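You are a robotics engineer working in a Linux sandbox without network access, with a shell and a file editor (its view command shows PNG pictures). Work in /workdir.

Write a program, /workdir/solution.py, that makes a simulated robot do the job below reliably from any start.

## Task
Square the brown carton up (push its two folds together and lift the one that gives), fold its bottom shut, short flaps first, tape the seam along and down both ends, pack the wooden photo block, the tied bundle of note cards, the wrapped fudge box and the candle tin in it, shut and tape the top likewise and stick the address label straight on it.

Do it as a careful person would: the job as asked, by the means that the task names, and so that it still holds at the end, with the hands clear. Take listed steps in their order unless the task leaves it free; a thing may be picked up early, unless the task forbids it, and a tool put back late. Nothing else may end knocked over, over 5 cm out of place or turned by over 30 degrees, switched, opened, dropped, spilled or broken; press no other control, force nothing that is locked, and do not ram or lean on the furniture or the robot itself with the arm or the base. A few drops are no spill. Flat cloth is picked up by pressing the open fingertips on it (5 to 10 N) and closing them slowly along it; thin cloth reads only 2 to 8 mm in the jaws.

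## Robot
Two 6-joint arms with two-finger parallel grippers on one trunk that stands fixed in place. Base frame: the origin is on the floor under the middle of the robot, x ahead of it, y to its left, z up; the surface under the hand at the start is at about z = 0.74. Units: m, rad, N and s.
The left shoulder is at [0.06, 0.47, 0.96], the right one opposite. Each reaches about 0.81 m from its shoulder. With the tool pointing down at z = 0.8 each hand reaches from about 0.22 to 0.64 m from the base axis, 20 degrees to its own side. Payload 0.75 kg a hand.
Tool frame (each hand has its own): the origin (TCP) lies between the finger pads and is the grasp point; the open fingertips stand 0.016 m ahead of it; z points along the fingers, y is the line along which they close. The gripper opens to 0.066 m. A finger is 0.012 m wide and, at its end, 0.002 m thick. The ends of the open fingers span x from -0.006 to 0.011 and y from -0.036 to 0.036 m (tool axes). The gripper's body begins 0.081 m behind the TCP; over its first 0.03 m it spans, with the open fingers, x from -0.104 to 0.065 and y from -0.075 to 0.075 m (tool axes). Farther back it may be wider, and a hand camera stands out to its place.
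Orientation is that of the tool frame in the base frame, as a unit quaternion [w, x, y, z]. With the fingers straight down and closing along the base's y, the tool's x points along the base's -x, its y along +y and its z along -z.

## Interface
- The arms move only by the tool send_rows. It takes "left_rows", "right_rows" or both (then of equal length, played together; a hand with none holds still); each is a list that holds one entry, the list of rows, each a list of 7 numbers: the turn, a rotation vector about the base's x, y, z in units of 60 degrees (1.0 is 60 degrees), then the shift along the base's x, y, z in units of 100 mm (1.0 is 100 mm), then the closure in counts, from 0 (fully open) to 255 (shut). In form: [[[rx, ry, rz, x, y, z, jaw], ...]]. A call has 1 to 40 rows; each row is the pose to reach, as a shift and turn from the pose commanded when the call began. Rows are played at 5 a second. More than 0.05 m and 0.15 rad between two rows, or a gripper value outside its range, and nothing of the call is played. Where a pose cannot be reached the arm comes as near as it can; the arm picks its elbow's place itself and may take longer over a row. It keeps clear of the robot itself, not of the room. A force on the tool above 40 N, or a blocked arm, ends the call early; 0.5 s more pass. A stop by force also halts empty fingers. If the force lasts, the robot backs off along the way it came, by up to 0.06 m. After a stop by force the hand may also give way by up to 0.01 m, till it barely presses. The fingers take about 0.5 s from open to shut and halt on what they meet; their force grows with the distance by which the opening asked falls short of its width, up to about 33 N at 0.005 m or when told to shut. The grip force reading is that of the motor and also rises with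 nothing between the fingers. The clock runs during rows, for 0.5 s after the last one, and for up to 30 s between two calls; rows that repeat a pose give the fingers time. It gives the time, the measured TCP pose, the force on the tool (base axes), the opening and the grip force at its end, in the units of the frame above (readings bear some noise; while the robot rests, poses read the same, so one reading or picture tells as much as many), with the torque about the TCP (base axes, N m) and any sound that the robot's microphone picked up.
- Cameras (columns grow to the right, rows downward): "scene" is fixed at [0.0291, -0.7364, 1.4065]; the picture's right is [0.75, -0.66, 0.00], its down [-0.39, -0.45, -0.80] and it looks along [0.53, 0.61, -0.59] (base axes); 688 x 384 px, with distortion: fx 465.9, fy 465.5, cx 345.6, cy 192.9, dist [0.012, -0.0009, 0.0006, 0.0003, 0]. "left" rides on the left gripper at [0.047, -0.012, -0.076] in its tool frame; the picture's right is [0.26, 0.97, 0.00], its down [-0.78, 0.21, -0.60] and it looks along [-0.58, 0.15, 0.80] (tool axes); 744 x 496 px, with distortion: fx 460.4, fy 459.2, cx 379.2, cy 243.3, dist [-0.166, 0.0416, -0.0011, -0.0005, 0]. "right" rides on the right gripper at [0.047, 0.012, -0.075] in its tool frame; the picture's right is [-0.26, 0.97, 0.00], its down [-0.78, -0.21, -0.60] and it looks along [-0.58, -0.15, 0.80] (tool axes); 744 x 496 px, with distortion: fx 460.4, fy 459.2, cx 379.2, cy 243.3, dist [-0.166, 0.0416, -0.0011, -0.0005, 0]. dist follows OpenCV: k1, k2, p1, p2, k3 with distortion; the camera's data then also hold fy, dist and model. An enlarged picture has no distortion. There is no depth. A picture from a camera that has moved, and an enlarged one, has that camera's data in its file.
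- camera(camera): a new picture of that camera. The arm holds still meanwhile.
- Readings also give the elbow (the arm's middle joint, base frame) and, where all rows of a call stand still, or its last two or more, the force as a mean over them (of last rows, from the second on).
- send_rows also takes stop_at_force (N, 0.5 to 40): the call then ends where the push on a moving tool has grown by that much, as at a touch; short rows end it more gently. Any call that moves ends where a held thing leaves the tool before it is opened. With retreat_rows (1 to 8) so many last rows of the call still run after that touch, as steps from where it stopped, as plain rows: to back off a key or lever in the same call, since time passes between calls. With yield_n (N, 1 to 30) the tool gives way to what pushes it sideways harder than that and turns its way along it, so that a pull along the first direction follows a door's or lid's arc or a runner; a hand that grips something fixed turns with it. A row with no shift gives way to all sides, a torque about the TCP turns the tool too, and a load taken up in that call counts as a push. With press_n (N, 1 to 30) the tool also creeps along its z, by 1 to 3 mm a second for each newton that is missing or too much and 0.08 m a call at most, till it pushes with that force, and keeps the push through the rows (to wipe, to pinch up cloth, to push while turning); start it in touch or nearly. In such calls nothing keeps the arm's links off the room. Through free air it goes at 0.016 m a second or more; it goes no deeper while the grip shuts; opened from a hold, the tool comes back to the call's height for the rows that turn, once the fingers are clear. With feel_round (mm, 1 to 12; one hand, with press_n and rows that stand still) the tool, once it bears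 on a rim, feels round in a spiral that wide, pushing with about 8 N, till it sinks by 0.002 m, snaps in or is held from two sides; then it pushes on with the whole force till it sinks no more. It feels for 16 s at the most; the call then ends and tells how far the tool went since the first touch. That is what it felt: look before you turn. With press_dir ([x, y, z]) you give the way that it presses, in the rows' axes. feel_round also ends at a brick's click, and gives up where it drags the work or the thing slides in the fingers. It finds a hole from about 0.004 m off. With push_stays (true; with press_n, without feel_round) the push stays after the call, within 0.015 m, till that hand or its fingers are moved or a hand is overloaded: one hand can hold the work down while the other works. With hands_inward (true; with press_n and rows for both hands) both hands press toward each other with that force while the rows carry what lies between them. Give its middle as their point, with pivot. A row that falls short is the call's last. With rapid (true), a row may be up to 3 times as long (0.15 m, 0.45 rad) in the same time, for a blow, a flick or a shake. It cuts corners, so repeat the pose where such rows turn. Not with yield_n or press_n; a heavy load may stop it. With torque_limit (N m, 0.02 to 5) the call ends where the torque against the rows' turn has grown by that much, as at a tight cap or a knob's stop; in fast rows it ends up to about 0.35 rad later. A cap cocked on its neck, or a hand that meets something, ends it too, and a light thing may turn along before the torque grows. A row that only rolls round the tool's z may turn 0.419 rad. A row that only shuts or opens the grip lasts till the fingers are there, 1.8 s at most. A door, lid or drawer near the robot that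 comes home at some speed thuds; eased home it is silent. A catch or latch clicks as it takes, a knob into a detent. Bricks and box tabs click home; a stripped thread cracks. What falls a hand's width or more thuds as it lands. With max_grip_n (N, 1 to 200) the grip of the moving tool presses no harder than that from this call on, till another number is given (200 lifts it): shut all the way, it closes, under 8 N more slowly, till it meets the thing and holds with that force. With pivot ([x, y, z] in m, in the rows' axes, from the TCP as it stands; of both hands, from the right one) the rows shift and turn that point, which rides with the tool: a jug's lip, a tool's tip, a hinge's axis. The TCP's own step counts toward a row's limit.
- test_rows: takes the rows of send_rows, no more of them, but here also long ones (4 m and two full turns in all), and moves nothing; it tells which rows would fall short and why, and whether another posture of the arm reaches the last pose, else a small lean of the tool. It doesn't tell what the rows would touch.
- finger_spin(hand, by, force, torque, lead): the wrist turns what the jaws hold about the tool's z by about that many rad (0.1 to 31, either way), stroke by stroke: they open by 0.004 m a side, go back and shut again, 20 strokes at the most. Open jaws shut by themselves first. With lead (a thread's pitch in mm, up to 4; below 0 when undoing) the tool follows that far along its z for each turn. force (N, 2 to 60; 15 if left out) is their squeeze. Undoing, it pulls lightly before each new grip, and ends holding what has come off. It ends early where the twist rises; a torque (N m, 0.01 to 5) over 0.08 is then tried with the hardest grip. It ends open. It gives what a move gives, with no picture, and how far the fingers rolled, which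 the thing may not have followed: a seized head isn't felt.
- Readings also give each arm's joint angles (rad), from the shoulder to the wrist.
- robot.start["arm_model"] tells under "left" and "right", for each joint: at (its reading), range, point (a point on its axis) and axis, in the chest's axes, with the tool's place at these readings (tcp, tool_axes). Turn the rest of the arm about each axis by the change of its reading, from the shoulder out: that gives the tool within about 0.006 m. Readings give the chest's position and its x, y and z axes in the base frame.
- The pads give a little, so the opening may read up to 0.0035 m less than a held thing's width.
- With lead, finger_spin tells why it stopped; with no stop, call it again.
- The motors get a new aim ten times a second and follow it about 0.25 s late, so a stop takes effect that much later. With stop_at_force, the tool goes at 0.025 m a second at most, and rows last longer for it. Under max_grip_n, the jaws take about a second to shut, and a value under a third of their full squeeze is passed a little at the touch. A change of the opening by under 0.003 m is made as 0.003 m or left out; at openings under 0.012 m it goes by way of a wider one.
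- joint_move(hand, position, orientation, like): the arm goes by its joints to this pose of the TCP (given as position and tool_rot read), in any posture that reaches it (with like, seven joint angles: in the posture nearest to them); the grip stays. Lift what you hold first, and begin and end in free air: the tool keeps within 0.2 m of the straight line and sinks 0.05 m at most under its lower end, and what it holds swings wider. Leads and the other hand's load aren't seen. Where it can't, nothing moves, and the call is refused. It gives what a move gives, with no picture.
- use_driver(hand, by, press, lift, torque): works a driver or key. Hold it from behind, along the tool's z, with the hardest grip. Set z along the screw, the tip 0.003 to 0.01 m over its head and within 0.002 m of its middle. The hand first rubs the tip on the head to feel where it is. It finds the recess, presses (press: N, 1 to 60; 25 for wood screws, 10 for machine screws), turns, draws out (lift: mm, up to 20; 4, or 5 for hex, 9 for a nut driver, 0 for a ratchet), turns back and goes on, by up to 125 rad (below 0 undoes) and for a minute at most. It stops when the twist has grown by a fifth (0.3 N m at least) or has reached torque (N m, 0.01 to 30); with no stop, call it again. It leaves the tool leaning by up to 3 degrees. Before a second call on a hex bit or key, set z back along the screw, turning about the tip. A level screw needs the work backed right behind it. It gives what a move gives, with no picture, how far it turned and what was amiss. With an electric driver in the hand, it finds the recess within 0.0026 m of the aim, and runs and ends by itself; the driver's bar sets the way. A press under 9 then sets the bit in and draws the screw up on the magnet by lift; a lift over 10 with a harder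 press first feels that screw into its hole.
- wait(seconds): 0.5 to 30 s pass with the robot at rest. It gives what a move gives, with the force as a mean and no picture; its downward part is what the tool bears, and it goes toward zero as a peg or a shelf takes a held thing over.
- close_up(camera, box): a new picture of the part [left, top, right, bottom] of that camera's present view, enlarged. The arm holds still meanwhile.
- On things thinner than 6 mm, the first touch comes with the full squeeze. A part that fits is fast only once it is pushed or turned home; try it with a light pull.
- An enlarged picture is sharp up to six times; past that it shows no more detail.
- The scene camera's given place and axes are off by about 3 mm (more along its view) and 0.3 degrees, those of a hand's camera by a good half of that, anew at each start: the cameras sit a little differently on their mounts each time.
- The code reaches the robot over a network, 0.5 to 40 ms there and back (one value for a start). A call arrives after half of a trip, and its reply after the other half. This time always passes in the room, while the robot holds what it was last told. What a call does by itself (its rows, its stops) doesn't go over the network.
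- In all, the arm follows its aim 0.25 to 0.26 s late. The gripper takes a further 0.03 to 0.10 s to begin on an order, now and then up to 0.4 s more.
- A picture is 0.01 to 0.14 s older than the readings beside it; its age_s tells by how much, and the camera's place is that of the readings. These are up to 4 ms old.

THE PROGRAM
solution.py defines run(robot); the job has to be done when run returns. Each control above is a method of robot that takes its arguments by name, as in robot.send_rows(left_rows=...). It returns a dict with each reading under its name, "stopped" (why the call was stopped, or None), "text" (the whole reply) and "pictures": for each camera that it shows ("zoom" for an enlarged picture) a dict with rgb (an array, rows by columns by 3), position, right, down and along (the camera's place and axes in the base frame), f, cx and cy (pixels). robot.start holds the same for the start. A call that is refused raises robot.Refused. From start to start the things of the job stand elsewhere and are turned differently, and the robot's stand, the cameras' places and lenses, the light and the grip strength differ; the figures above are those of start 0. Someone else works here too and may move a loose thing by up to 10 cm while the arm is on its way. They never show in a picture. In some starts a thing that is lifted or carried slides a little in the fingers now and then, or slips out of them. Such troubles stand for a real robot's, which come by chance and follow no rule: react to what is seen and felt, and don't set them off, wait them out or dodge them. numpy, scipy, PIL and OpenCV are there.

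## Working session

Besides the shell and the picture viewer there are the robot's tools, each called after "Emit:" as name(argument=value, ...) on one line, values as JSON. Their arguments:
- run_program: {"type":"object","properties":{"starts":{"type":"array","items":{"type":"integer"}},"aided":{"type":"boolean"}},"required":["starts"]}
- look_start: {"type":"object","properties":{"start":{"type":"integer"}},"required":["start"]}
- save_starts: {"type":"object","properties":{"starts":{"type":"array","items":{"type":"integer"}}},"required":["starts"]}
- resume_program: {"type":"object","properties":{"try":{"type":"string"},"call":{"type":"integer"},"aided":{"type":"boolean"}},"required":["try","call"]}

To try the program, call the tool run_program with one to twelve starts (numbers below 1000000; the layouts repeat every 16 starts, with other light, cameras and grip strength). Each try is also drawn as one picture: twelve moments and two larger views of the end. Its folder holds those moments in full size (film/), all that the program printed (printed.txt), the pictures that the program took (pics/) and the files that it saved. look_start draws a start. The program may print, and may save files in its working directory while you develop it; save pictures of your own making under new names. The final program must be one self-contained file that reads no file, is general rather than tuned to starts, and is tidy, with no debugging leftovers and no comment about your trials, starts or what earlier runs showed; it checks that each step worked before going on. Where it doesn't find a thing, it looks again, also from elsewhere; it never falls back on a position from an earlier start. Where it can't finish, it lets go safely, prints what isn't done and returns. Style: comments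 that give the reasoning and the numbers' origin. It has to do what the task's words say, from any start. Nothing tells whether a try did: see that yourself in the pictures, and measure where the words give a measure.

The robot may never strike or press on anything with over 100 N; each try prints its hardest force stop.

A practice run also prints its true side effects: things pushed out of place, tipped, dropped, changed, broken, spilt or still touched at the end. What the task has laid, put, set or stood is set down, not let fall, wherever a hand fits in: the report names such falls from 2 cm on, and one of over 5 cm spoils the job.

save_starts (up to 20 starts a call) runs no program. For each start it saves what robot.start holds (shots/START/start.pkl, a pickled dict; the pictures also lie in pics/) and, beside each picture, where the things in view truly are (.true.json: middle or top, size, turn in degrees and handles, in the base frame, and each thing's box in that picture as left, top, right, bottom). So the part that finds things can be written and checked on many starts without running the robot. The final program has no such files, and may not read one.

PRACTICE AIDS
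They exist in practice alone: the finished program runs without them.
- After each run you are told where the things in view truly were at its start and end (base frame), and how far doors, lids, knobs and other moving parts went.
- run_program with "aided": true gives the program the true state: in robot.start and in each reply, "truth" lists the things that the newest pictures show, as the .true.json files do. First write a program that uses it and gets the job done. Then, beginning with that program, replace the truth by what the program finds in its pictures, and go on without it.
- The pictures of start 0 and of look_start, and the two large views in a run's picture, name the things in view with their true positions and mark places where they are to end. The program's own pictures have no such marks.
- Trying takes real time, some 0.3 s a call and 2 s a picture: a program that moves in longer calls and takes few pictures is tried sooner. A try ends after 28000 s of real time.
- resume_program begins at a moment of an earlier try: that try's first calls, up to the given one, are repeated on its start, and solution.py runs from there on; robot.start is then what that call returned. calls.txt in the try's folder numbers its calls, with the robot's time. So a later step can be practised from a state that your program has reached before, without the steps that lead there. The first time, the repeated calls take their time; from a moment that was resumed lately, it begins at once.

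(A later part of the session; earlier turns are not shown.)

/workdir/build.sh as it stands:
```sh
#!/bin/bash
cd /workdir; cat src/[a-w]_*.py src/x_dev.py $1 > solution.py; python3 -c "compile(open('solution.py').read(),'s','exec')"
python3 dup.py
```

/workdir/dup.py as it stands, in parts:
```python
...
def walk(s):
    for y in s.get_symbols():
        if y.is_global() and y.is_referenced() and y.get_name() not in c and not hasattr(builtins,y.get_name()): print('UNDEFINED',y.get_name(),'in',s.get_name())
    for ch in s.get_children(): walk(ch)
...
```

```bash
cd /workdir; cat src/d_arm.py src/h_bench.py
```

```text
# A soft joint comes to rest short of its aim: by its friction (rad, against the way it last moved) and by its
# share of the weight (rad per N m). Both are this arm type's figures, from commanded against read angles.
FRICTION_LAG = vec(4.3, 11.0, 9.3, 3.5, 2.7, 5.5) * 1e-3
WEIGHT_LAG = vec(0.0, 2.0, 2.1, 12.0, 7.7, 0.0) * 1e-3
SOFTNESS = vec(13.5, 4.0, 4.5, 13.0, 6.0, 50.0) * 1e-3  # rad per N m that a joint gives under a push


def at_tip(p, R):
    """The tool pose that puts the fingertips at p."""
    return pose(p - R[:, 2] * TIP, R)


def tip_of(T):
    return T[:3, 3] + T[:3, 2] * TIP


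def hand_at(p, toward_x, toward_y, closing):
    """The fingertips at p, pointing down, with the hand leaning toward x and y by these angles (degrees)."""
    return at_tip(vec(*p), aim(-vec(math.tan(toward_x * DEG), math.tan(toward_y * DEG), 1), closing))


def joint_gap(a, b):
    """The length of a move by the joints; the first three carry the hand farther."""
    return np.abs((b - a) * vec(1.6, 1.6, 1.6, 1, 1, 1)).max(-1)


def joint_line(a, b, step=0.12):
    """Joint angles from a (left out) to b, by default in steps that fit a row each."""
    return np.linspace(a, b, max(1, math.ceil(joint_gap(a, b) / step)) + 1)[1:]


def quaternion(R):
    x, y, z, w = Rotation.from_matrix(R).as_quat()
    return [float(w), float(x), float(y), float(z)]


class Arm:
    """One arm. `read` and `cmd` are in the motors' terms; `pose` and `goal` are true poses in the room."""

    def __init__(self, side, start):
        self.side = side
        self.motors, self.chain = (Chain(start["arm_model"][side], np.array(start["chest position"]), side)
                                   for _ in range(2))  # as the readings have it, and as it truly stands
        self.offset = np.zeros(6)  # true minus read joint angles, found by calibration
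        self.way = np.zeros(6)  # -1..1: the way each joint last moved
        self.trim = np.zeros(6)  # what settling has added to the command
        self.carry()
        self.push, self.push_at = np.zeros(3), vec(0, 0, TIP)  # the force that the tool is to exert, and where
        self.jaw = OPEN
        self.astray = True  # the robot's commanded pose is known only roughly; at the start the arm has sagged from it
        self.take(start)
        self.mount = inv(self.read) @ View(start["pictures"][side]).T
        self.rest()

    def take(self, reply):
        s = self.side
        w, x, y, z = reply[s + "_tool_rot"]
        self.read = pose(reply[s + "_position"], Rotation.from_quat([x, y, z, w]).as_matrix())
        joints = np.delete(np.array(reply[s + "_joint angles"]), 2) * self.chain.sign
        self.flip = joints[4] < 0
        q = self.motors.ik(self.read, self.flip)
        self.q_read = joints if q is None or np.abs(q - joints).max() > 0.02 else q
        self.force = np.array(reply[s + "_contact_force"])
        self.torque = np.array(reply[s + "_ft_torque"])
        self.width = reply[s + "_gripper_width"]

    @property
    def q(self):
        return self.q_read + self.offset

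    @property
    def pose(self):
        return self.chain.fk(self.q)

    @property
    def tip(self):
        return tip_of(self.pose)

    @property
    def lag(self):
        """How far the tool is from where it was sent."""
        return self.pose[:3, 3] - self.goal[:3, 3]

    def rest(self):
        """The commanded pose is the measured one, as after a stop."""
        self.cmd, self.goal, self.q_goal = self.read.copy(), self.pose, self.q
        self.way, self.trim = np.zeros(6), np.zeros(6)

    def ease(self, T, flip=False):
        """How far the joints stay from their limits at this pose (rad); below 0 it is out of reach."""
        q = self.chain.ik(T, flip)
        return -1.0 if q is None else min(self.chain.margin(q - self.offset), abs(q[4]) - 0.15)

    def skin(self, q, width):
        """Points on the hand, on what it holds and round the forearm, which is about 0.07 m thick."""
        elbow, wrist, T, axes = self.chain.links(q)
        forearm = np.linspace(wrist, elbow, 7)[:, None] + 0.038 * np.array([-Z, axes[1], -axes[1]])
        return np.r_[apply(T, np.r_[HAND_SKIN, finger_skin(width), self.held]), forearm.reshape(-1, 3)]

    @property
    def solids(self):
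        elbow, wrist, T, _ = self.chain.links(self.q)
        back, half, thick = np.transpose(FINGER)
        fingers = [block(-np.interp(b, back, half), np.interp(b, back, half),
                         *sorted(side * (self.width / 2 + vec(0, np.interp(b, back, thick)))), TIP - b, TIP - b + 0.023)
                   for b in (0.023, 0.046, 0.069, 0.092) for side in (-1, 1)]
        return put(HAND + fingers, T) + [rod(wrist, elbow, 0.04), rod(elbow, self.chain.shoulder, 0.045)]

    def carry(self, thing=None, grasp=np.eye(4), load=0.0):
        """Note what the hand holds, the tool's pose in that thing's axes, and its mass."""
        self.thing, self.grasp, self.load = thing, grasp, load
        parts = put(thing.parts, inv(grasp)) if thing else []
        self.held = np.concatenate([part.skin(0.03) for part in parts] or [np.zeros((0, 3))])
        self.load_at = self.held.mean(0) if thing else np.zeros(3)

    def command(self, T):
        """The motor angles to ask for so that the tool comes to rest at the true pose T."""
        q = self.chain.ik(T, self.flip)
        if q is None or self.chain.margin(q - self.offset) < -0.1:
            raise Failed(f"the {self.side} arm can't reach {np.round(T[:3, 3], 3)}")
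        self.way = np.clip(self.way + (q - self.q_goal) / 0.003, -1, 1)
        self.trim *= np.exp(-np.abs(q - self.q_goal) / 0.1)
        self.goal, self.q_goal = T, q
        sag = WEIGHT_LAG * self.chain.weight_torques(q, self.load, self.load_at)
        give = SOFTNESS * self.chain.push_torques(q, self.push, self.push_at)
        q = q - self.offset - sag + give + FRICTION_LAG * self.way + self.trim
        return np.clip(q, self.chain.low + 0.01, self.chain.high - 0.01)


class Rig:
    """The robot: both arms, moved by true poses, and the cameras."""

    def __init__(self, robot):
        self.robot = robot
        self.left, self.right = self.arms = [Arm(side, robot.start) for side in SIDES]
        self.heard = ""  # the text of the last reply

    def call(self, name, **args):
        reply = getattr(self.robot, name)(**args)
        self.heard = reply["text"]
        if "left_position" in reply:
            for arm in self.arms:
                arm.take(reply)
        return reply

    def play(self, paths, jaws=None, pushes=None, **options):
        """Move arms along lists of true poses, together; `jaws` gives new openings, `pushes` a push for each pose."""
        count = max(len(p) for p in paths.values())
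        jaws = {arm: (jaws or {}).get(arm, arm.jaw) for arm in paths}
        steps = []
        last = {arm: arm.cmd for arm in paths}
        for i in range(count):
            for arm in pushes or ():
                arm.push = pushes[arm][i]
            to = {arm: arm.motors.fk(arm.command(p[min(i, len(p) - 1)])) for arm, p in paths.items()}
            # A row may be 0.05 m and 0.15 rad long.
            n = max(len(line(last[arm], to[arm], 0.048, 0.145)) for arm in paths)
            steps += [{arm: blend(last[arm], to[arm], (k + 1) / n) for arm in paths} for k in range(n)]
            last = to
        for i in range(0, len(steps), 40):
            args = {}
            for arm in paths:
                rows = [np.r_[rotvec(s[arm][:3, :3] @ arm.cmd[:3, :3].T) / (60 * DEG),
                              (s[arm][:3, 3] - arm.cmd[:3, 3]) * 10, round(255 * (1 - jaws[arm] / OPEN))].tolist()
                        for s in steps[i:i + 40]]
                args[arm.side + "_rows"] = [rows]
            reply = self.call("send_rows", **args, **options)
            for arm in paths:
                arm.cmd, arm.jaw = steps[i:i + 40][-1][arm], jaws[arm]
            self.check(reply, paths)

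    def check(self, reply, moved):
        if reply["stopped"] and "now the measured one" in reply["text"]:
            for arm in self.arms:
                arm.rest()
        elif reply["stopped"] or "out of reach" in reply["text"]:
            for arm in moved:
                arm.rest()
                arm.astray = True
        else:
            return
        raise Failed(f"a move ended early: {reply['stopped'] or 'out of reach'}")

    def go(self, arm, *poses, step=0.025, turn=0.1, jaw=None, **options):
        """Straight lines through the poses."""
        path = []
        for T in poses:
            path += line(path[-1] if path else arm.goal, T, step, turn)
        self.play({arm: path}, None if jaw is None else {arm: jaw}, **options)

    def both(self, left, right, step=0.025, turn=0.1, jaws=None, **options):
        goals = dict(zip(self.arms, (left, right)))
        n = max(len(line(arm.goal, T, step, turn)) for arm, T in goals.items())
        self.play({arm: [blend(arm.goal, T, (i + 1) / n) for i in range(n)] for arm, T in goals.items()},
                  jaws, **options)

    def shift(self, arm, d, **options):
        self.go(arm, shifted(arm.goal, d), **options)

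    def grip(self, arm, jaw, **options):
        self.play({arm: [arm.goal]}, {arm: jaw}, **options)

    def swing(self, arm, T):
        """Through free air by the joints, which keeps off the wrist's singular line."""
        q = arm.chain.ik(T, arm.flip)
        if q is None:
            raise Failed(f"the {arm.side} arm can't reach {np.round(T[:3, 3], 3)}")
        self.play({arm: [arm.chain.fk(p) for p in joint_line(arm.q_goal, q)]})

    def jump(self, arm, q):
        """A short joint_move. It can bend the wrist the other way, and it sets the commanded pose anew."""
        before, arm.flip = arm.flip, q[4] < 0
        try:
            asked = arm.command(arm.chain.fk(q))
        finally:
            arm.flip = before
        arm.cmd, arm.astray = arm.motors.fk(asked), False
        like = np.insert(asked * arm.chain.sign, 2, 0).tolist()
        self.check(self.call("joint_move", hand=arm.side, position=arm.cmd[:3, 3].tolist(),
                             orientation=quaternion(arm.cmd[:3, :3]), like=like), [arm])

    def regain(self):
        """Make sure that the commanded poses are known."""
        for arm in self.arms:
            if arm.astray:
                self.jump(arm, arm.q - vec(0, 0.05, 0, 0, 0, 0))

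    def settle(self, *arms, within=0.0015, tries=2):
        """In free air: trim the command until the readings say that the tool is at its goal."""
        for _ in range(tries):
            off = [arm for arm in arms if np.linalg.norm(arm.lag) > within]
            if not off:
                return
            for arm in off:
                miss = np.clip(arm.q_goal - arm.q, -0.04, 0.04)
                # A joint that must turn back has to cross its friction band first.
                back = (miss * arm.way < 0) & (np.abs(miss) > 0.002)
                arm.trim += np.where(miss * arm.way < 0, 0, 0.8 * miss)
                arm.way = np.where(back, 0.8 * np.sign(miss), arm.way)
            self.play({arm: [arm.goal] for arm in off})

    def look(self, source):
        """A picture from an arm's camera or, with None, from the scene camera; a hand's has its true pose."""
        name = source.side if source else "scene"
        return self.placed(View(self.call("camera", camera=name)["pictures"][name]), source)

    def zoom(self, source, box):
        reply = self.call("close_up", camera=source.side if source else "scene", box=[int(b) for b in box])
        return self.placed(View(reply["pictures"]["zoom"]), source)

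    def placed(self, view, source):
        view.arm = source
        if source:
            view.q_read, view.width = source.q_read.copy(), source.width
            view.T = source.pose @ source.mount
        return view


GAP = 0.025  # what a travelling arm keeps clear: for the tracking error, cut corners and the models' roughness
EASE = 0.15  # rad from the joint limits; the command lies up to 0.1 rad beyond the pose under a push
TRUNK = [block(-0.23, 0.18, -0.62, 0.62, 0.6, 0.82), block(-0.25, -0.12, -0.06, 0.06, 0, 1.6)]  # the arms' deck, the mast

Hand = collections.namedtuple("Hand", "arm T width flip", defaults=(SHUT, False))


def gate(flip):
    """Joint angles high up, ahead of the shoulder, at which the wrist can change the way it is bent."""
    return vec(0, -0.4, 1.7, 0, -0.35 if flip else 0.35, 0)


class Sweep:
    """The room that a step takes with these hands and solids, and how well the arms reach their poses."""

    def __init__(self, hands, solids=()):
        self.hands, self.solids = list(hands), list(solids)

    def __add__(self, other):
        return Sweep(self.hands + other.hands, self.solids + other.solids)

    def points(self):
        return np.concatenate([h.arm.skin(h.arm.chain.ik(h.T, h.flip), h.width) for h in self.hands] +
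                              [solid.skin(0.025) for solid in self.solids])

    @property
    def low(self):
        """The points at which a ware would be in the way; the tallest is 0.035 m high."""
        return self.points[self.points[:, 2] < TABLE + 0.047]

    def merit(self, solids, gap=GAP, ease=EASE):
        """1 with reach and room to spare, below 0 without."""
        merit = 1.0
        for h in self.hands:
            merit = min(merit, h.arm.ease(h.T, h.flip) / ease)
            if merit < 0:
                return merit
        return min(merit, clearance(self.points, solids, gap) / gap)


def choose(options, merit, what):
    """Of the pairs (cost, option), the option whose merit exceeds its cost by most."""
    best, top = None, -math.inf
    for cost, option in sorted(options, key=lambda pair: pair[0]):
        if 1 - cost <= top:
            break
        value = merit(option)
        if value > 0 and value - cost > top:
            best, top = option, value - cost
    if best is None:
        raise NoRoom(f"there is no room or reach for {what}")
    return best


def shortest_way(arm, nodes, clear):
    """From the first of the joint angles `nodes` to the second. Only the legs of the best way so far are tested."""
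    places = np.array([arm.chain.fk(q)[:3, 3] for q in nodes])
    cost = 0.1 + joint_gap(nodes[:, None], nodes) + 3 * np.linalg.norm(places[:, None] - places, axis=2)
    passed = set()
    for _ in range(600):
        toward = shortest_path(cost, indices=1, return_predecessors=True)[1]
        if toward[0] < 0:
            break
        way = [0]
        while way[-1] != 1:
            way.append(toward[way[-1]])
        for leg in zip(way, way[1:]):
            if leg not in passed and not all(map(clear, joint_line(*nodes[list(leg)], 0.06))):
                cost[leg] = cost[leg[::-1]] = math.inf
                break
            passed.add(leg)
        else:
            return nodes[way[1:]]


class Bench(Rig):
    """The robot with what it knows of the table."""

    def __init__(self, robot):
        super().__init__(robot)
        self.wares, self.flat, self.gun, self.label = wares(), flat_carton(), tape_gun(), address_label()
        self.box = None
        self.front = self.edge = None  # x of the table's front edge, y of its left one
        self.table, self.backdrop = block(0.2, 1.2, -1.3, 0.5, 0.5, TABLE), []
        self.grey = {}  # the table's colour in each hand's camera
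        self.spots = {}  # where the carton is to be for each step
        self.wanted = np.zeros((0, 3))  # low points that later steps will sweep

    def other(self, arm):
        return self.right if arm is self.left else self.left

    def solids(self, things):
        return [solid for thing in things if thing and thing.place is not None for solid in thing.solids]

    def fixtures(self, *but):
        """What has to stay where it is."""
        return TRUNK + self.backdrop + self.solids(t for t in (self.gun, self.label) if t not in but)

    def things(self, *but):
        """All that stands on the table."""
        return self.fixtures(*but) + self.solids(t for t in self.wares + [self.flat, self.box] if t not in but)

    def room(self, arm):
        return self.things() + [self.table] + self.other(arm).solids

    def route(self, arm, start, end):
        """Joint angles, from start (left out) to end, between which straight joint moves keep clear of the room."""
        solids, width = self.room(arm), max(arm.jaw, round(arm.width, 3))
        ends = [(arm.chain.fk(q), clearance(arm.skin(q, width), solids, GAP)) for q in (start, end)]

        def clear(q):
            # Where an end lies nearer than GAP to something, the way has only to gain room from there.
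            p = arm.chain.fk(q)[:3, 3]
            need = min(GAP, *(room + gain * np.linalg.norm(p - T[:3, 3]) for T, room in ends)) - 0.003
            return clearance(arm.skin(q, width), solids, GAP) >= need

        vias = [arm.chain.ik(PARK[arm.side]), gate(start[4] < 0)]
        for gain, turns in ((0.15, [0]), (0.08, [90, 180, 270]), (0.03, [45, 135, 225, 315])):
            for q, (T, _) in zip((start, end), ends):
                back = unit((arm.chain.shoulder - T[:3, 3]) * vec(1, 1, 0))
                ways = [far * rot_z(turn * DEG) @ back for turn in turns for far in (0.025, 0.08)]
                if turns == [0]:
                    ways += [0 * Z, -0.06 * T[:3, 2]]
                    vias += [q - vec(0, lift, 0, 0, 0, 0) for lift in (0.2, 0.5)]
                vias += [arm.chain.ik(shifted(T, Z * up + way), q[4] < 0) for up in (0.01, 0.04, 0.1, 0.2) for way in ways]
            nodes = [start, end] + [q for q in vias if arm.chain.margin(q) > 0.05 and q[4] * start[4] > 0 and clear(q)]
            way = shortest_way(arm, np.array(nodes), clear)
            if way is not None:
                return way
        raise NoRoom(f"the {arm.side} arm finds no free way")

    def travel(self, arm, T, flip=False, jaw=None):
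        """Through free air to the pose T."""
        end = arm.chain.ik(T, flip)
        if end is None:
            raise Failed(f"the {arm.side} arm can't reach {np.round(T[:3, 3], 3)}")
        if flip != arm.flip:
            self.travel(arm, arm.chain.fk(gate(arm.flip)), arm.flip)
            self.jump(arm, gate(flip))
        for q in self.route(arm, arm.q_goal, end):
            self.swing(arm, arm.chain.fk(q))
        if jaw is not None and jaw != arm.jaw:
            self.grip(arm, jaw)

    def park(self, *arms):
        for arm in arms or self.arms:
            if gap(arm.goal, PARK[arm.side])[0] > 0.01:
                self.travel(arm, PARK[arm.side], jaw=OPEN)

    def picture(self, arm, subject):
        """A picture from where the hand is, with all that may hide the subject."""
        return Picture(self.look(arm), self.grey[arm.side], self.other(arm).solids + self.things(subject)[len(TRUNK):])

    def view(self, arms, subject, target, way, distance):
        """A picture of the target from about this direction and distance, by the arm that does it best."""
        spokes = aim(way, X + Y)
        options = [(off / 90 + abs(far - 1) + abs(roll) / 900 + 0.2 * k, (arm, eye, roll * DEG))
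                   for k, arm in enumerate(arms) for far in (1, 0.85, 1.2) for roll in range(-120, 121, 40)
                   for off in (0, 12, 25, 40) for turn in range(0, 360 if off else 1, 45)
                   for eye in [target + far * distance * spokes @ rot_z(turn * DEG) @ rot_y(off * DEG) @ Z]]
        rooms = {arm: self.room(arm) for arm in arms}
        near = target + ring(0, 0, 0.2 * distance, 0, 8)

        def merit(option):
            arm, eye, roll = option
            hidden = np.any([solid.hides(eye, near) for solid in self.other(arm).solids], axis=0).mean()
            return Sweep([Hand(arm, eye_pose(arm, eye, target, roll), OPEN)]).merit(rooms[arm], 0.035) - hidden

        arm, eye, roll = choose(options, merit, f"a look at the {subject.name}")
        self.travel(arm, eye_pose(arm, eye, target, roll), jaw=OPEN)
        return self.picture(arm, subject)

    def nearer_first(self, point):
        return sorted((arm for arm in self.arms if not arm.thing),
                      key=lambda arm: np.linalg.norm(point - arm.chain.shoulder))

    def seek(self, thing):
        """Look for a thing that isn't where it was, from one new place after another."""
        middle, pictures = apply(thing.T, thing.parts[0].T[:3, 3]), []
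        for k, aside in enumerate([(0, 0), (0, 0.1), (0, -0.1), (0.08, 0), (-0.08, 0)]):
            target = middle + vec(*aside, 0)
            pictures.append(self.view(self.nearer_first(target), thing, target, vec(-0.3, 3 * aside[1], 1), 0.36))
            reach = 0.14 + 0.04 * k
            if thing.find(pictures, thing.place[:2] - reach, thing.place[:2] + reach):
                return
        raise Failed(f"the {thing.name} can't be found")

    def confirm(self, thing, *pictures):
        """Take the thing's exact place from the pictures. If it has moved, find it and have the step begin anew."""
        before = thing.T
        if not thing.check(pictures, thing.place):
            if not thing.find(pictures, thing.place[:2] - 0.05, thing.place[:2] + 0.05):
                self.seek(thing)
            raise Moved(f"the {thing.name} keeps moving")
        if gap(before, thing.T)[0] > 0.012:
            raise Moved(f"the {thing.name} keeps moving")

    def see_box(self, within=0.02, loose=(), arms=None):
        """Fit the box to a picture from either side, and to more if these don't show it."""
        box, pictures = self.box, []
        middle = apply(box.T, Z * box.rim)
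        for k, way in enumerate([(-0.5, -0.5, 1), (-0.4, 0.6, 1), (-0.8, 0, 1), (0, 0, 1)]):
            able = arms or self.nearer_first(middle + 2 * Y * way[1])
            pictures.append(self.view(able, box, middle, vec(*way), 0.36 if k < 2 else 0.42))
            if k and box.find(pictures, within if k == 1 else 0.12, loose):
                return pictures
        raise Failed("the box can't be made out")

    def feel(self, arm, way, most=0.03):
        """Go on in small steps until the fingers meet something: the tool then stays 3 mm behind its goal."""
        free = arm.lag @ way
        for _ in range(round(most / 0.0025)):
            self.shift(arm, 0.0025 * way)
            if free - arm.lag @ way > 0.003:
                return
        raise Failed(f"the {arm.side} hand doesn't meet what it feels for")

    def hold(self, arm, thing, grasp, load):
        """From now on the thing rides with the hand."""
        arm.carry(thing, grasp, load)
        arm.held_width, thing.place = arm.width, None

    def check_grip(self, arm):
        if arm.width < arm.held_width - 0.008:
            raise Failed(f"the {arm.thing.name} has slipped from the fingers")

    def release(self, arm, jaw):
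        arm.thing.place = place_of(arm.goal @ inv(arm.grasp))
        arm.carry()
        self.grip(arm, jaw, max_grip_n=200)

    def attempt(self, action, *args, tries=3):
        """Do an action that begins with a look, and do it again if it goes wrong."""
        while True:
            try:
                return action(self, *args)
            except Failed as why:
                tries -= 0.4 if isinstance(why, Moved) else 1
                if tries <= 0 or isinstance(why, NoRoom):
                    raise
                self.recover(why)

    def recover(self, why):
        """Stop pushing, and make sure that the commanded poses are known again."""
        for arm in self.arms:
            arm.push, arm.push_at = np.zeros(3), vec(0, 0, TIP)
        self.regain()


# Camera places as for the calibration, in a row over the table.
SURVEY_EYES = {"left": [(0.36, 0.33, 1.17, 0), (0.36, 0.2, 1.17, 0), (0.36, 0.07, 1.17, 0)],
               "right": [(0.36, -0.12, 1.2, 0), (0.36, -0.3, 1.2, 10), (0.36, -0.48, 1.2, -20), (0.36, -0.64, 1.2, 0)]}


def survey(bench):
    """Calibrate the arms and find the table and all the things."""
    slanted, steep = calibrate(bench), []
    for moved in ((0, 0, 0, 0), (-0.04, 0, -0.05, 20), (0.04, 0, -0.08, -20)):
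        eyes = {side: np.add(places, moved) for side, places in SURVEY_EYES.items()}
        steep += tour(bench, eyes, lambda eye: vec(eye[0] + 0.05, eye[1], TABLE))
        bench.grey = {arm.side: table_grey([view for view in steep if view.arm is arm]) for arm in bench.arms}
        above, aside = ([Picture(view, bench.grey[view.arm.side]) for view in views] for views in (steep, slanted))
        missing = find_things(bench, above, above + aside)
        if not missing:
            return
    raise Failed(f"the {missing} can't be found")


def find_things(bench, above, around):
    """Returns the name of something that the pictures don't show, if there is any."""
    front, clear = straight_edge(above, 0.18, 0.36, (-0.55, 0.12), 0)
    edge, also = straight_edge(around, 0.05, 0.55, (front + 0.02, front + 0.35), 1)
    back, too = straight_edge(around, front + 0.3, front + 0.5, (edge - 0.68, edge - 0.38), 0)
    if min(clear, also, too) < 0.2:
        return "table's edge"
    # The leaflet, 0.42 m wide, stands on the line `back` and leans away by 36 degrees. Other things stand behind it.
    leaflet = block(-0.012, 0.03, -0.25, 0.25, 0, 0.33).moved(pose((back, edge - 0.525, TABLE), rot_y(36 * DEG)))
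    bench.front, bench.edge = front, edge
    bench.backdrop = [leaflet, block(back + 0.06, 1.2, -1.3, 0.6, TABLE, TABLE + 0.2)]
    areas = [(ware, above, (front, -0.25), (back, edge)) for ware in bench.wares]
    areas += [(bench.flat, above, (front + 0.05, -0.45), (back - 0.08, 0.05)),
              (bench.gun, above, (front + 0.22, -0.85), (back + 0.08, -0.28)),
              (bench.label, around, (front + 0.22, -0.2), (back + 0.04, edge - 0.05))]
    missing = [thing.name for thing, *area in areas if thing.place is None and not thing.find(*area)]
    return missing and missing[0]


def touch_table(bench):
    """The cameras leave the height open by some 4 mm; each hand feels the table to settle it."""
    for arm in bench.arms:
        side = 1 if arm is bench.left else -1
        options = [(abs(x - 0.38) + abs(y - side * 0.1) + lean / 100, hand_at((x, y, TABLE), 0, side * lean, closing))
                   for x in np.arange(bench.front + 0.03, 0.55, 0.02) for y in np.arange(-0.6, bench.edge - 0.03, 0.02)
                   for lean in (0, 12) for closing in (Y, side * X)]
        T = choose(options, lambda T: Sweep([Hand(arm, T)]).merit(bench.things()), "feeling the table")
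        bench.travel(arm, shifted(T, 0.05 * Z), jaw=SHUT)
        bench.go(arm, shifted(T, 0.013 * Z), step=0.012)
        bench.feel(arm, -Z)
        arm.chain.shoulder[2] += TABLE - arm.tip[2]
        arm.goal = arm.chain.fk(arm.q_goal)
        bench.shift(arm, 0.06 * Z)
        bench.park(arm)
```

```bash
cd /workdir; sed -i 's/\bSPREAD\b/SPREADING/g' src/j_carton.py; sed -i "s/    if y.is_global() and/    if s.get_name()!='top' and y.is_global() and/" dup.py; ./build.sh
```

```text
unused ['turned']
unused method View on_level
```

Emit:
run_program(starts=[32,33,34,35,36,37,38,39,40,41,42,44])

```text
start 32: the program ran to its end; ended at 1844 s after 768 calls; force stops 0; side effects: none; picture: runs/082_start32/film.png
truly, at the start (base frame, m): brown carton middle [0.433, -0.187, 0.742], turned -98.0 degrees; wooden photo block middle [0.381, 0.142, 0.752], turned -179.0 degrees; brown carton inside top [0.391, -0.181, 0.813], turned -98.0 degrees; tied bundle of note cards middle [0.4, 0.017, 0.75], turned -112.0 degrees; wrapped fudge box middle [0.485, 0.18, 0.757], turned 86.0 degrees; candle tin middle [0.301, -0.026, 0.757], turned -81.0 degrees; address label middle [0.538, 0.02, 0.815], turned -74.0 degrees; brown carton back bottom flap middle [0.33, -0.313, 0.751], turned to 0.0 degrees (shut 90.0, open 0.0); label feeder middle [0.563, 0.027, 0.777], turned -74.0 degrees; brown carton front bottom flap middle [0.35, -0.175, 0.742], turned to 0.0 degrees (shut 90.0, open 0.0); brown carton left bottom flap middle [0.358, -0.146, 0.748], turned to 0.0 degrees (shut 90.0, open 0.0); brown carton back wall middle [0.413, -0.325, 0.751], turned to 178.0 degrees (shut 90.0, open 0.0); brown carton right bottom flap middle [0.33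, -0.344, 0.744], turned to -0.0 degrees (shut 90.0, open 0.0); brown carton left wall middle [0.437, -0.157, 0.748], turned to 2.0 degrees (shut 90.0, open 0.0); brown carton right wall middle [0.409, -0.355, 0.744], turned to 2.0 degrees (shut 90.0, open 0.0); brown carton back top flap middle [0.496, -0.337, 0.751], turned to 0.0 degrees (shut 90.0, open 0.0)
truly, at the end (base frame, m): address label middle [0.326, -0.256, 0.84], turned -157.0 degrees; brown carton right top flap middle [0.358, -0.32, 0.834], turned to 90.0 degrees (shut 90.0, open 0.0); brown carton right wall middle [0.373, -0.352, 0.79], turned to 88.4 degrees (shut 90.0, open 0.0); brown carton back top flap middle [0.299, -0.276, 0.838], turned to 90.2 degrees (shut 90.0, open 0.0); red tape gun middle [0.5, -0.599, 0.769], turned -4.0 degrees; brown carton back wall middle [0.266, -0.291, 0.79], turned to 91.6 degrees (shut 90.0, open 0.0); brown carton front top flap middle [0.363, -0.242, 0.838], turned to 90.3 degrees (shut 90.0, open 0.0); brown carton left top flap middle [0.304, -0.199, 0.834], turned to 90.0 degrees (shut 90.0, open 0.0)
truly, parts that move: brown carton back bottom flap turns from 90 (shut) to 0 (open) degrees: 0 at the start, 0 to 90.3 on the way, 90 at the end; brown carton front bottom flap turns from 90 (shut) to 0 (open) degrees: 0 at the start, 0 to 90.3 on the way, 90 at the end; brown carton left bottom flap turns from 90 (shut) to 0 (open) degrees: 0 at the start, 0 to 148.6 on the way, 89.7 at the end; brown carton back wall turns from 90 (shut) to 0 (open) degrees: 178 at the start, 48.9 to 178 on the way, 91.6 at the end; brown carton right bottom flap turns from 90 (shut) to 0 (open) degrees: -0 at the start, -1.1 to 148.5 on the way, 89.7 at the end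; brown carton left wall turns from 90 (shut) to 0 (open) degrees: 2 at the start, 2 to 131.1 on the way, 88.4 at the end; brown carton right wall turns from 90 (shut) to 0 (open) degrees: 2 at the start, 2 to 131.1 on the way, 88.4 at the end; brown carton back top flap turns from 90 (shut) to 0 (open) degrees: 0 at the start, -104.8 to 90.4 on the way, 90.2 at the end

start 33: the program ran to its end; ended at 1886 s after 781 calls; force stops 0; side effects: none; picture: runs/082_start33/film.png
truly, at the start (base frame, m): brown carton middle [0.437, -0.073, 0.742], turned -117.0 degrees; wooden photo block middle [0.345, 0.162, 0.752], turned 94.0 degrees; brown carton inside top [0.4, -0.054, 0.813], turned -117.0 degrees; tied bundle of note cards middle [0.431, 0.299, 0.75], turned 155.0 degrees; wrapped fudge box middle [0.306, 0.262, 0.757], turned 103.0 degrees; candle tin middle [0.455, 0.133, 0.757], turned -135.0 degrees; address label middle [0.566, 0.227, 0.815], turned -75.0 degrees; brown carton back bottom flap middle [0.299, -0.16, 0.751], turned to 0.0 degrees (shut 90.0, open 0.0); brown carton back wall middle [0.374, -0.198, 0.751], turned to 178.0 degrees (shut 90.0, open 0.0); brown carton right bottom flap middle [0.289, -0.189, 0.744], turned to -0.0 degrees (shut 90.0, open 0.0); brown carton front bottom flap middle [0.362, -0.036, 0.742], turned to 0.0 degrees (shut 90.0, open 0.0); brown carton left bottom flap middle [0.379, -0.01, 0.748], turned to 0.0 degrees (shut 90.0, open 0.0); brown carton right wall middle [0.36, -0.225, 0.744], turned to 2.0 degrees (shut 90.0, open 0.0); brown carton left wall middle [0.451, -0.046, 0.748], turned to 2.0 degrees (shut 90.0, open 0.0); brown carton back top flap middle [0.449,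 -0.236, 0.751], turned to 0.0 degrees (shut 90.0, open 0.0); brown carton right top flap middle [0.432, -0.261, 0.744], turned to -0.0 degrees (shut 90.0, open 0.0)
truly, at the end (base frame, m): brown carton middle [0.4, -0.089, 0.79], turned -86.0 degrees; address label middle [0.325, -0.094, 0.84], turned -176.0 degrees; red tape gun middle [0.47, -0.41, 0.769], turned -5.0 degrees; cardboard base middle [0.484, -0.748, 0.745], turned 121.0 degrees
truly, parts that move: brown carton back bottom flap turns from 90 (shut) to 0 (open) degrees: 0 at the start, 0 to 90.3 on the way, 90 at the end; brown carton back wall turns from 90 (shut) to 0 (open) degrees: 178 at the start, 50.1 to 178 on the way, 91.3 at the end; brown carton right bottom flap turns from 90 (shut) to 0 (open) degrees: -0 at the start, -0.4 to 147.5 on the way, 89.7 at the end; brown carton front bottom flap turns from 90 (shut) to 0 (open) degrees: 0 at the start, 0 to 90.4 on the way, 90 at the end; brown carton left bottom flap turns from 90 (shut) to 0 (open) degrees: 0 at the start, 0 to 148.4 on the way, 89.7 at the end; brown carton right wall turns from 90 (shut) to 0 (open) degrees: 2 at the start, 2 to 92.1 on the way, 88.7 at the end; brown carton left wall turns from 90 (shut) to 0 (open) degrees: 2 at the start, 2 to 129.8 on the way, 88.7 at the end; brown carton back top flap turns from 90 (shut) to 0 (open) degrees: 0 at the start, -104.6 to 90.4 on the way, 90.1 at the end

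start 34: the program ran to its end; ended at 230 s after 107 calls; force stops 0; side effects: none; picture: runs/082_start34/film.png
truly, at the start (base frame, m): brown carton middle [0.482, -0.1, 0.742], turned -77.0 degrees; wooden photo block middle [0.345, 0.038, 0.752], turned -90.0 degrees; brown carton inside top [0.441, -0.109, 0.813], turned -77.0 degrees; tied bundle of note cards middle [0.474, 0.099, 0.75], turned -127.0 degrees; wrapped fudge box middle [0.369, 0.159, 0.757], turned -38.0 degrees; candle tin middle [0.493, 0.222, 0.757], turned 71.0 degrees; address label middle [0.643, 0.127, 0.815], turned -69.0 degrees; brown carton left bottom flap middle [0.397, -0.089, 0.748], turned to 0.0 degrees (shut 90.0, open 0.0); brown carton front bottom flap middle [0.4, -0.119, 0.742], turned to 0.0 degrees (shut 90.0, open 0.0); brown carton back bottom flap middle [0.432, -0.255, 0.751], turned to 0.0 degrees (shut 90.0, open 0.0); brown carton left wall middle [0.475, -0.07, 0.748], turned to 2.0 degrees (shut 90.0, open 0.0); brown carton right bottom flap middle [0.443, -0.283, 0.744], turned to -0.0 degrees (shut 90.0, open 0.0); brown carton back wall middle [0.514, -0.236, 0.751], turned to 178.0 degrees (shut 90.0, open 0.0); brown carton right wall middle [0.521, -0.265, 0.744], turned to 2.0 degrees (shut 90.0, open 0.0); label feeder middle [0.667, 0.136, 0.777], turned -69.0 degrees; brown carton left top flap middle [0.553, -0.052, 0.748], turned to 0.0 degrees (shut 90.0, open 0.0)
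truly, at the end (base frame, m): brown carton middle [0.482, -0.1, 0.742], turned -77.0 degrees; wooden photo block middle [0.345, 0.038, 0.752], turned -90.0 degrees; brown carton inside top [0.441, -0.109, 0.813], turned -77.0 degrees; tied bundle of note cards middle [0.475, 0.099, 0.75], turned -129.0 degrees; wrapped fudge box middle [0.57, 0.264, 0.757], turned 91.0 degrees; candle tin middle [0.493, 0.222, 0.757], turned 71.0 degrees; address label middle [0.643, 0.127, 0.815], turned -69.0 degrees; brown carton left wall middle [0.475, -0.07, 0.748], turned to 2.0 degrees (shut 90.0, open 0.0); brown carton left top flap middle [0.553, -0.052, 0.748], turned to 0.0 degrees (shut 90.0, open 0.0); label feeder middle [0.667, 0.136, 0.777], turned -69.0 degrees; brown carton left bottom flap middle [0.397, -0.089, 0.748], turned to 0.0 degrees (shut 90.0, open 0.0); brown carton front top flap middle [0.564, -0.081, 0.742], turned to 0.0 degrees (shut 90.0, open 0.0); brown carton front bottom flap middle [0.4, -0.119, 0.742], turned to 0.0 degrees (shut 90.0, open 0.0); brown carton back wall middle [0.514, -0.236, 0.751], turned to 178.0 degrees (shut 90.0, open 0.0); brown carton back top flap middle [0.596, -0.217, 0.751], turned to 0.0 degrees (shut 90.0, open 0.0); brown carton back bottom flap middle [0.432, -0.255, 0.751], turned to 0.0 degrees (shut 90.0, open 0.0)
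truly, parts that move: brown carton left bottom flap turns from 90 (shut) to 0 (open) degrees: 0 at the start, 0 to 0 on the way, 0 at the end; brown carton front bottom flap turns from 90 (shut) to 0 (open) degrees: 0 at the start, 0 to 0 on the way, 0 at the end; brown carton back bottom flap turns from 90 (shut) to 0 (open) degrees: 0 at the start, 0 to 0 on the way, 0 at the end; brown carton left wall turns from 90 (shut) to 0 (open) degrees: 2 at the start, 2 to 2 on the way, 2 at the end; brown carton right bottom flap turns from 90 (shut) to 0 (open) degrees: -0 at the start, -0 to -0 on the way, -0 at the end; brown carton back wall turns from 90 (shut) to 0 (open) degrees: 178 at the start, 178 to 178 on the way, 178 at the end; brown carton right wall turns from 90 (shut) to 0 (open) degrees: 2 at the start, 2 to 2 on the way, 2 at the end; brown carton left top flap turns from 90 (shut) to 0 (open) degrees: 0 at the start, 0 to 0 on the way, 0 at the end

start 35: the program ran to its end; ended at 297 s after 140 calls; force stops 0; side effects: gift cards is still touched; parcel label is still touched; picture: runs/082_start35/film.png
truly, at the start (base frame, m): wooden photo block middle [0.36, -0.028, 0.752], turned -15.0 degrees; brown carton inside top [0.288, -0.248, 0.813], turned -85.0 degrees; tied bundle of note cards middle [0.475, -0.039, 0.75], turned -48.0 degrees; wrapped fudge box middle [0.324, 0.067, 0.757], turned 96.0 degrees; candle tin middle [0.424, 0.082, 0.757], turned 16.0 degrees; address label middle [0.578, -0.054, 0.815], turned -99.0 degrees; brown carton back wall middle [0.342, -0.384, 0.751], turned to 178.0 degrees (shut 90.0, open 0.0); brown carton back bottom flap middle [0.258, -0.391, 0.751], turned to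 0.0 degrees (shut 90.0, open 0.0); brown carton left wall middle [0.327, -0.214, 0.748], turned to 2.0 degrees (shut 90.0, open 0.0); brown carton right wall middle [0.344, -0.414, 0.744], turned to 2.0 degrees (shut 90.0, open 0.0); brown carton back top flap middle [0.425, -0.377, 0.751], turned to 0.0 degrees (shut 90.0, open 0.0); brown carton front bottom flap middle [0.246, -0.251, 0.742], turned to 0.0 degrees (shut 90.0, open 0.0); brown carton left bottom flap middle [0.248, -0.221, 0.748], turned to 0.0 degrees (shut 90.0, open 0.0); brown carton right bottom flap middle [0.265, -0.421, 0.744], turned to -0.0 degrees (shut 90.0, open 0.0); brown carton front top flap middle [0.413, -0.237, 0.742], turned to 0.0 degrees (shut 90.0, open 0.0); brown carton left top flap middle [0.407, -0.208, 0.748], turned to 0.0 degrees (shut 90.0, open 0.0)
truly, at the end (base frame, m): brown carton middle [0.33, -0.244, 0.742], turned -85.0 degrees; wooden photo block middle [0.539, 0.108, 0.752], turned 90.0 degrees; brown carton inside top [0.288, -0.248, 0.813], turned -85.0 degrees; tied bundle of note cards middle [0.488, 0.041, 0.763], turned 1.0 degrees; wrapped fudge box middle [0.284, 0.107, 0.757], turned 180.0 degrees; candle tin middle [0.452, 0.108, 0.757], turned 151.0 degrees; address label middle [0.578, -0.054, 0.815], turned -99.0 degrees; label feeder middle [0.604, -0.057, 0.777], turned -99.0 degrees; brown carton left top flap middle [0.407, -0.208, 0.748], turned to 0.0 degrees (shut 90.0, open 0.0); brown carton front top flap middle [0.413, -0.237, 0.742], turned to 0.0 degrees (shut 90.0, open 0.0); brown carton left wall middle [0.327, -0.214, 0.748], turned to 2.0 degrees (shut 90.0, open 0.0); brown carton left bottom flap middle [0.248, -0.221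, 0.748], turned to 0.0 degrees (shut 90.0, open 0.0); brown carton front bottom flap middle [0.246, -0.251, 0.742], turned to 0.0 degrees (shut 90.0, open 0.0); brown carton back top flap middle [0.425, -0.377, 0.751], turned to 0.0 degrees (shut 90.0, open 0.0); brown carton back wall middle [0.342, -0.384, 0.751], turned to 178.0 degrees (shut 90.0, open 0.0); brown carton right top flap middle [0.424, -0.407, 0.744], turned to -0.0 degrees (shut 90.0, open 0.0)
truly, parts that move: brown carton back wall turns from 90 (shut) to 0 (open) degrees: 178 at the start, 178 to 178 on the way, 178 at the end; brown carton back bottom flap turns from 90 (shut) to 0 (open) degrees: 0 at the start, 0 to 0 on the way, 0 at the end; brown carton left wall turns from 90 (shut) to 0 (open) degrees: 2 at the start, 2 to 2 on the way, 2 at the end; brown carton right wall turns from 90 (shut) to 0 (open) degrees: 2 at the start, 2 to 2 on the way, 2 at the end; brown carton back top flap turns from 90 (shut) to 0 (open) degrees: 0 at the start, 0 to 0 on the way, 0 at the end; brown carton front bottom flap turns from 90 (shut) to 0 (open) degrees: 0 at the start, 0 to 0 on the way, 0 at the end; brown carton left bottom flap turns from 90 (shut) to 0 (open) degrees: 0 at the start, 0 to 0 on the way, 0 at the end; brown carton right bottom flap turns from 90 (shut) to 0 (open) degrees: -0 at the start, -0 to -0 on the way, -0 at the end

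start 36: the program ran to its end; ended at 350 s after 168 calls; force stops 1, the hardest at 40 N; side effects: parcel is still touched; parcel right is still touched; parcel back bottom is still touched; parcel right bottom is still touched; parcel front bottom is still touched; picture: runs/082_start36/film.png
truly, at the start (base frame, m): brown carton middle [0.428, -0.221, 0.742], turned -71.0 degrees; wooden photo block middle [0.412, 0.171, 0.752], turned -85.0 degrees; brown carton inside top [0.388, -0.234, 0.813], turned -71.0 degrees; tied bundle of note cards middle [0.368, -0.044, 0.75], turned 19.0 degrees; wrapped fudge box middle [0.339, 0.067, 0.757], turned -98.0 degrees; candle tin middle [0.306, 0.181, 0.757], turned 35.0 degrees; address label middle [0.572, 0.096, 0.815], turned -78.0 degrees; brown carton left bottom flap middle [0.342, -0.218, 0.748], turned to 0.0 degrees (shut 90.0, open 0.0); brown carton front bottom flap middle [0.348, -0.247, 0.742], turned to 0.0 degrees (shut 90.0, open 0.0); brown carton left wall middle [0.418, -0.192, 0.748], turned to 2.0 degrees (shut 90.0, open 0.0); brown carton back bottom flap middle [0.393, -0.38, 0.751], turned to 0.0 degrees (shut 90.0, open 0.0); brown carton back wall middle [0.472, -0.353, 0.751], turned to 178.0 degrees (shut 90.0, open 0.0); brown carton left top flap middle [0.494, -0.167, 0.748], turned to 0.0 degrees (shut 90.0, open 0.0); brown carton front top flap middle [0.507, -0.194, 0.742], turned to 0.0 degrees (shut 90.0, open 0.0); brown carton right bottom flap middle [0.406, -0.407, 0.744], turned to -0.0 degrees (shut 90.0, open 0.0); brown carton right wall middle [0.482, -0.382, 0.744], turned to 2.0 degrees (shut 90.0, open 0.0)
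truly, at the end (base frame, m): brown carton middle [0.407, -0.239, 0.861], turned -107.0 degrees; wooden photo block middle [0.485, 0.22, 0.752], turned 90.0 degrees; brown carton inside top [0.477, -0.259, 0.901], turned -107.0 degrees; tied bundle of note cards middle [0.566, 0.22, 0.75], turned 90.0 degrees; wrapped fudge box middle [0.282, 0.111, 0.757], turned 180.0 degrees; candle tin middle [0.306, 0.181, 0.757], turned 35.0 degrees; address label middle [0.572, 0.096, 0.815], turned -78.0 degrees; brown carton right wall middle [0.405, -0.401, 0.863], turned to 38.1 degrees (shut 90.0, open 0.0); brown carton back wall middle [0.462, -0.37, 0.861], turned to 141.9 degrees (shut 90.0, open 0.0); brown carton right bottom flap middle [0.408, -0.399, 0.943], turned to 1.7 degrees (shut 90.0, open 0.0); brown carton back bottom flap middle [0.465, -0.369, 0.945], turned to -0.4 degrees (shut 90.0, open 0.0); brown carton left bottom flap middle [0.468, -0.207, 0.939], turned to 0.0 degrees (shut 90.0, open 0.0); brown carton left wall middle [0.465, -0.208, 0.859], turned to 38.1 degrees (shut 90.0, open 0.0); brown carton right top flap middle [0.401, -0.402, 0.783], turned to -1.4 degrees (shut 90.0, open 0.0); brown carton back top flap middle [0.458, -0.37, 0.777], turned to 3.5 degrees (shut 90.0, open 0.0); brown carton front bottom flap middle [0.411, -0.238, 0.945], turned to 1.7 degrees (shut 90.0, open 0.0)
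truly, parts that move: brown carton left bottom flap turns from 90 (shut) to 0 (open) degrees: 0 at the start, 0 to 0 on the way, 0 at the end; brown carton front bottom flap turns from 90 (shut) to 0 (open) degrees: 0 at the start, 0 to 1.7 on the way, 1.7 at the end; brown carton left wall turns from 90 (shut) to 0 (open) degrees: 2 at the start, 2 to 57.8 on the way, 38.1 at the end; brown carton back bottom flap turns from 90 (shut) to 0 (open) degrees: 0 at the start, -0.4 to 0 on the way, -0.4 at the end; brown carton back wall turns from 90 (shut) to 0 (open) degrees: 178 at the start, 122.2 to 178 on the way, 141.9 at the end; brown carton left top flap turns from 90 (shut) to 0 (open) degrees: 0 at the start, 0 to 0 on the way, 0 at the end; brown carton front top flap turns from 90 (shut) to 0 (open) degrees: 0 at the start, 0 to 0.1 on the way, 0.1 at the end; brown carton right bottom flap turns from 90 (shut) to 0 (open) degrees: -0 at the start, -0 to 1.7 on the way, 1.7 at the end

start 37: the program ran to its end; ended at 1013 s after 388 calls; force stops 0; side effects: none; picture: runs/082_start37/film.png
truly, at the start (base frame, m): brown carton middle [0.439, -0.12, 0.742], turned -111.0 degrees; wooden photo block middle [0.341, 0.11, 0.752], turned -27.0 degrees; brown carton inside top [0.4, -0.105, 0.813], turned -111.0 degrees; tied bundle of note cards middle [0.469, 0.076, 0.75], turned -93.0 degrees; wrapped fudge box middle [0.357, 0.246, 0.757], turned -118.0 degrees; candle tin middle [0.545, 0.282, 0.757], turned 92.0 degrees; address label middle [0.57, 0.135, 0.815], turned -103.0 degrees; brown carton front bottom flap middle [0.361, -0.09, 0.742], turned to 0.0 degrees (shut 90.0, open 0.0); brown carton left bottom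 flap middle [0.375, -0.063, 0.748], turned to 0.0 degrees (shut 90.0, open 0.0); brown carton back bottom flap middle [0.31, -0.22, 0.751], turned to 0.0 degrees (shut 90.0, open 0.0); brown carton left wall middle [0.45, -0.092, 0.748], turned to 2.0 degrees (shut 90.0, open 0.0); brown carton back wall middle [0.388, -0.25, 0.751], turned to 178.0 degrees (shut 90.0, open 0.0); brown carton left top flap middle [0.524, -0.121, 0.748], turned to 0.0 degrees (shut 90.0, open 0.0); brown carton front top flap middle [0.517, -0.151, 0.742], turned to 0.0 degrees (shut 90.0, open 0.0); brown carton back top flap middle [0.466, -0.281, 0.751], turned to 0.0 degrees (shut 90.0, open 0.0); label feeder middle [0.595, 0.129, 0.777], turned -103.0 degrees
truly, at the end (base frame, m): brown carton middle [0.431, -0.036, 0.79], turned -54.0 degrees; wooden photo block middle [0.459, 0.314, 0.752], turned 91.0 degrees; brown carton inside top [0.372, -0.078, 0.748], turned -54.0 degrees; tied bundle of note cards middle [0.289, 0.312, 0.75], turned -89.0 degrees; wrapped fudge box middle [0.357, 0.246, 0.757], turned -118.0 degrees; candle tin middle [0.545, 0.282, 0.757], turned 92.0 degrees; address label middle [0.57, 0.135, 0.815], turned -103.0 degrees; brown carton front top flap middle [0.454, -0.019, 0.859], turned to -54.1 degrees (shut 90.0, open 0.0); brown carton back top flap middle [0.291, -0.141, 0.855], turned to -61.0 degrees (shut 90.0, open 0.0); brown carton back wall middle [0.316, -0.123, 0.79], turned to 91.5 degrees (shut 90.0, open 0.0); brown carton right top flap middle [0.433, -0.162, 0.87], turned to -0.4 degrees (shut 90.0, open 0.0); brown carton left top flap middle [0.314, 0.003, 0.87], turned to 0.0 degrees (shut 90.0, open 0.0); brown carton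 back bottom flap middle [0.345, -0.102, 0.742], turned to 90.0 degrees (shut 90.0, open 0.0); brown carton front bottom flap middle [0.402, -0.057, 0.742], turned to 90.2 degrees (shut 90.0, open 0.0); brown carton right wall middle [0.433, -0.162, 0.79], turned to 88.5 degrees (shut 90.0, open 0.0); brown carton left wall middle [0.314, 0.003, 0.79], turned to 88.5 degrees (shut 90.0, open 0.0)
truly, parts that move: brown carton front bottom flap turns from 90 (shut) to 0 (open) degrees: 0 at the start, 0 to 90.4 on the way, 90.2 at the end; brown carton left bottom flap turns from 90 (shut) to 0 (open) degrees: 0 at the start, 0 to 148.3 on the way, 89.8 at the end; brown carton back bottom flap turns from 90 (shut) to 0 (open) degrees: 0 at the start, 0 to 90.3 on the way, 90 at the end; brown carton left wall turns from 90 (shut) to 0 (open) degrees: 2 at the start, 2 to 131.8 on the way, 88.5 at the end; brown carton back wall turns from 90 (shut) to 0 (open) degrees: 178 at the start, 48.2 to 178 on the way, 91.5 at the end; brown carton left top flap turns from 90 (shut) to 0 (open) degrees: 0 at the start, 0 to 0 on the way, 0 at the end; brown carton front top flap turns from 90 (shut) to 0 (open) degrees: 0 at the start, -93.5 to 0.9 on the way, -54.1 at the end; brown carton back top flap turns from 90 (shut) to 0 (open) degrees: 0 at the start, -104.8 to 2.6 on the way, -61 at the end

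start 38: the program ran to its end; ended at 500 s after 229 calls; force stops 0; side effects: none; picture: runs/082_start38/film.png
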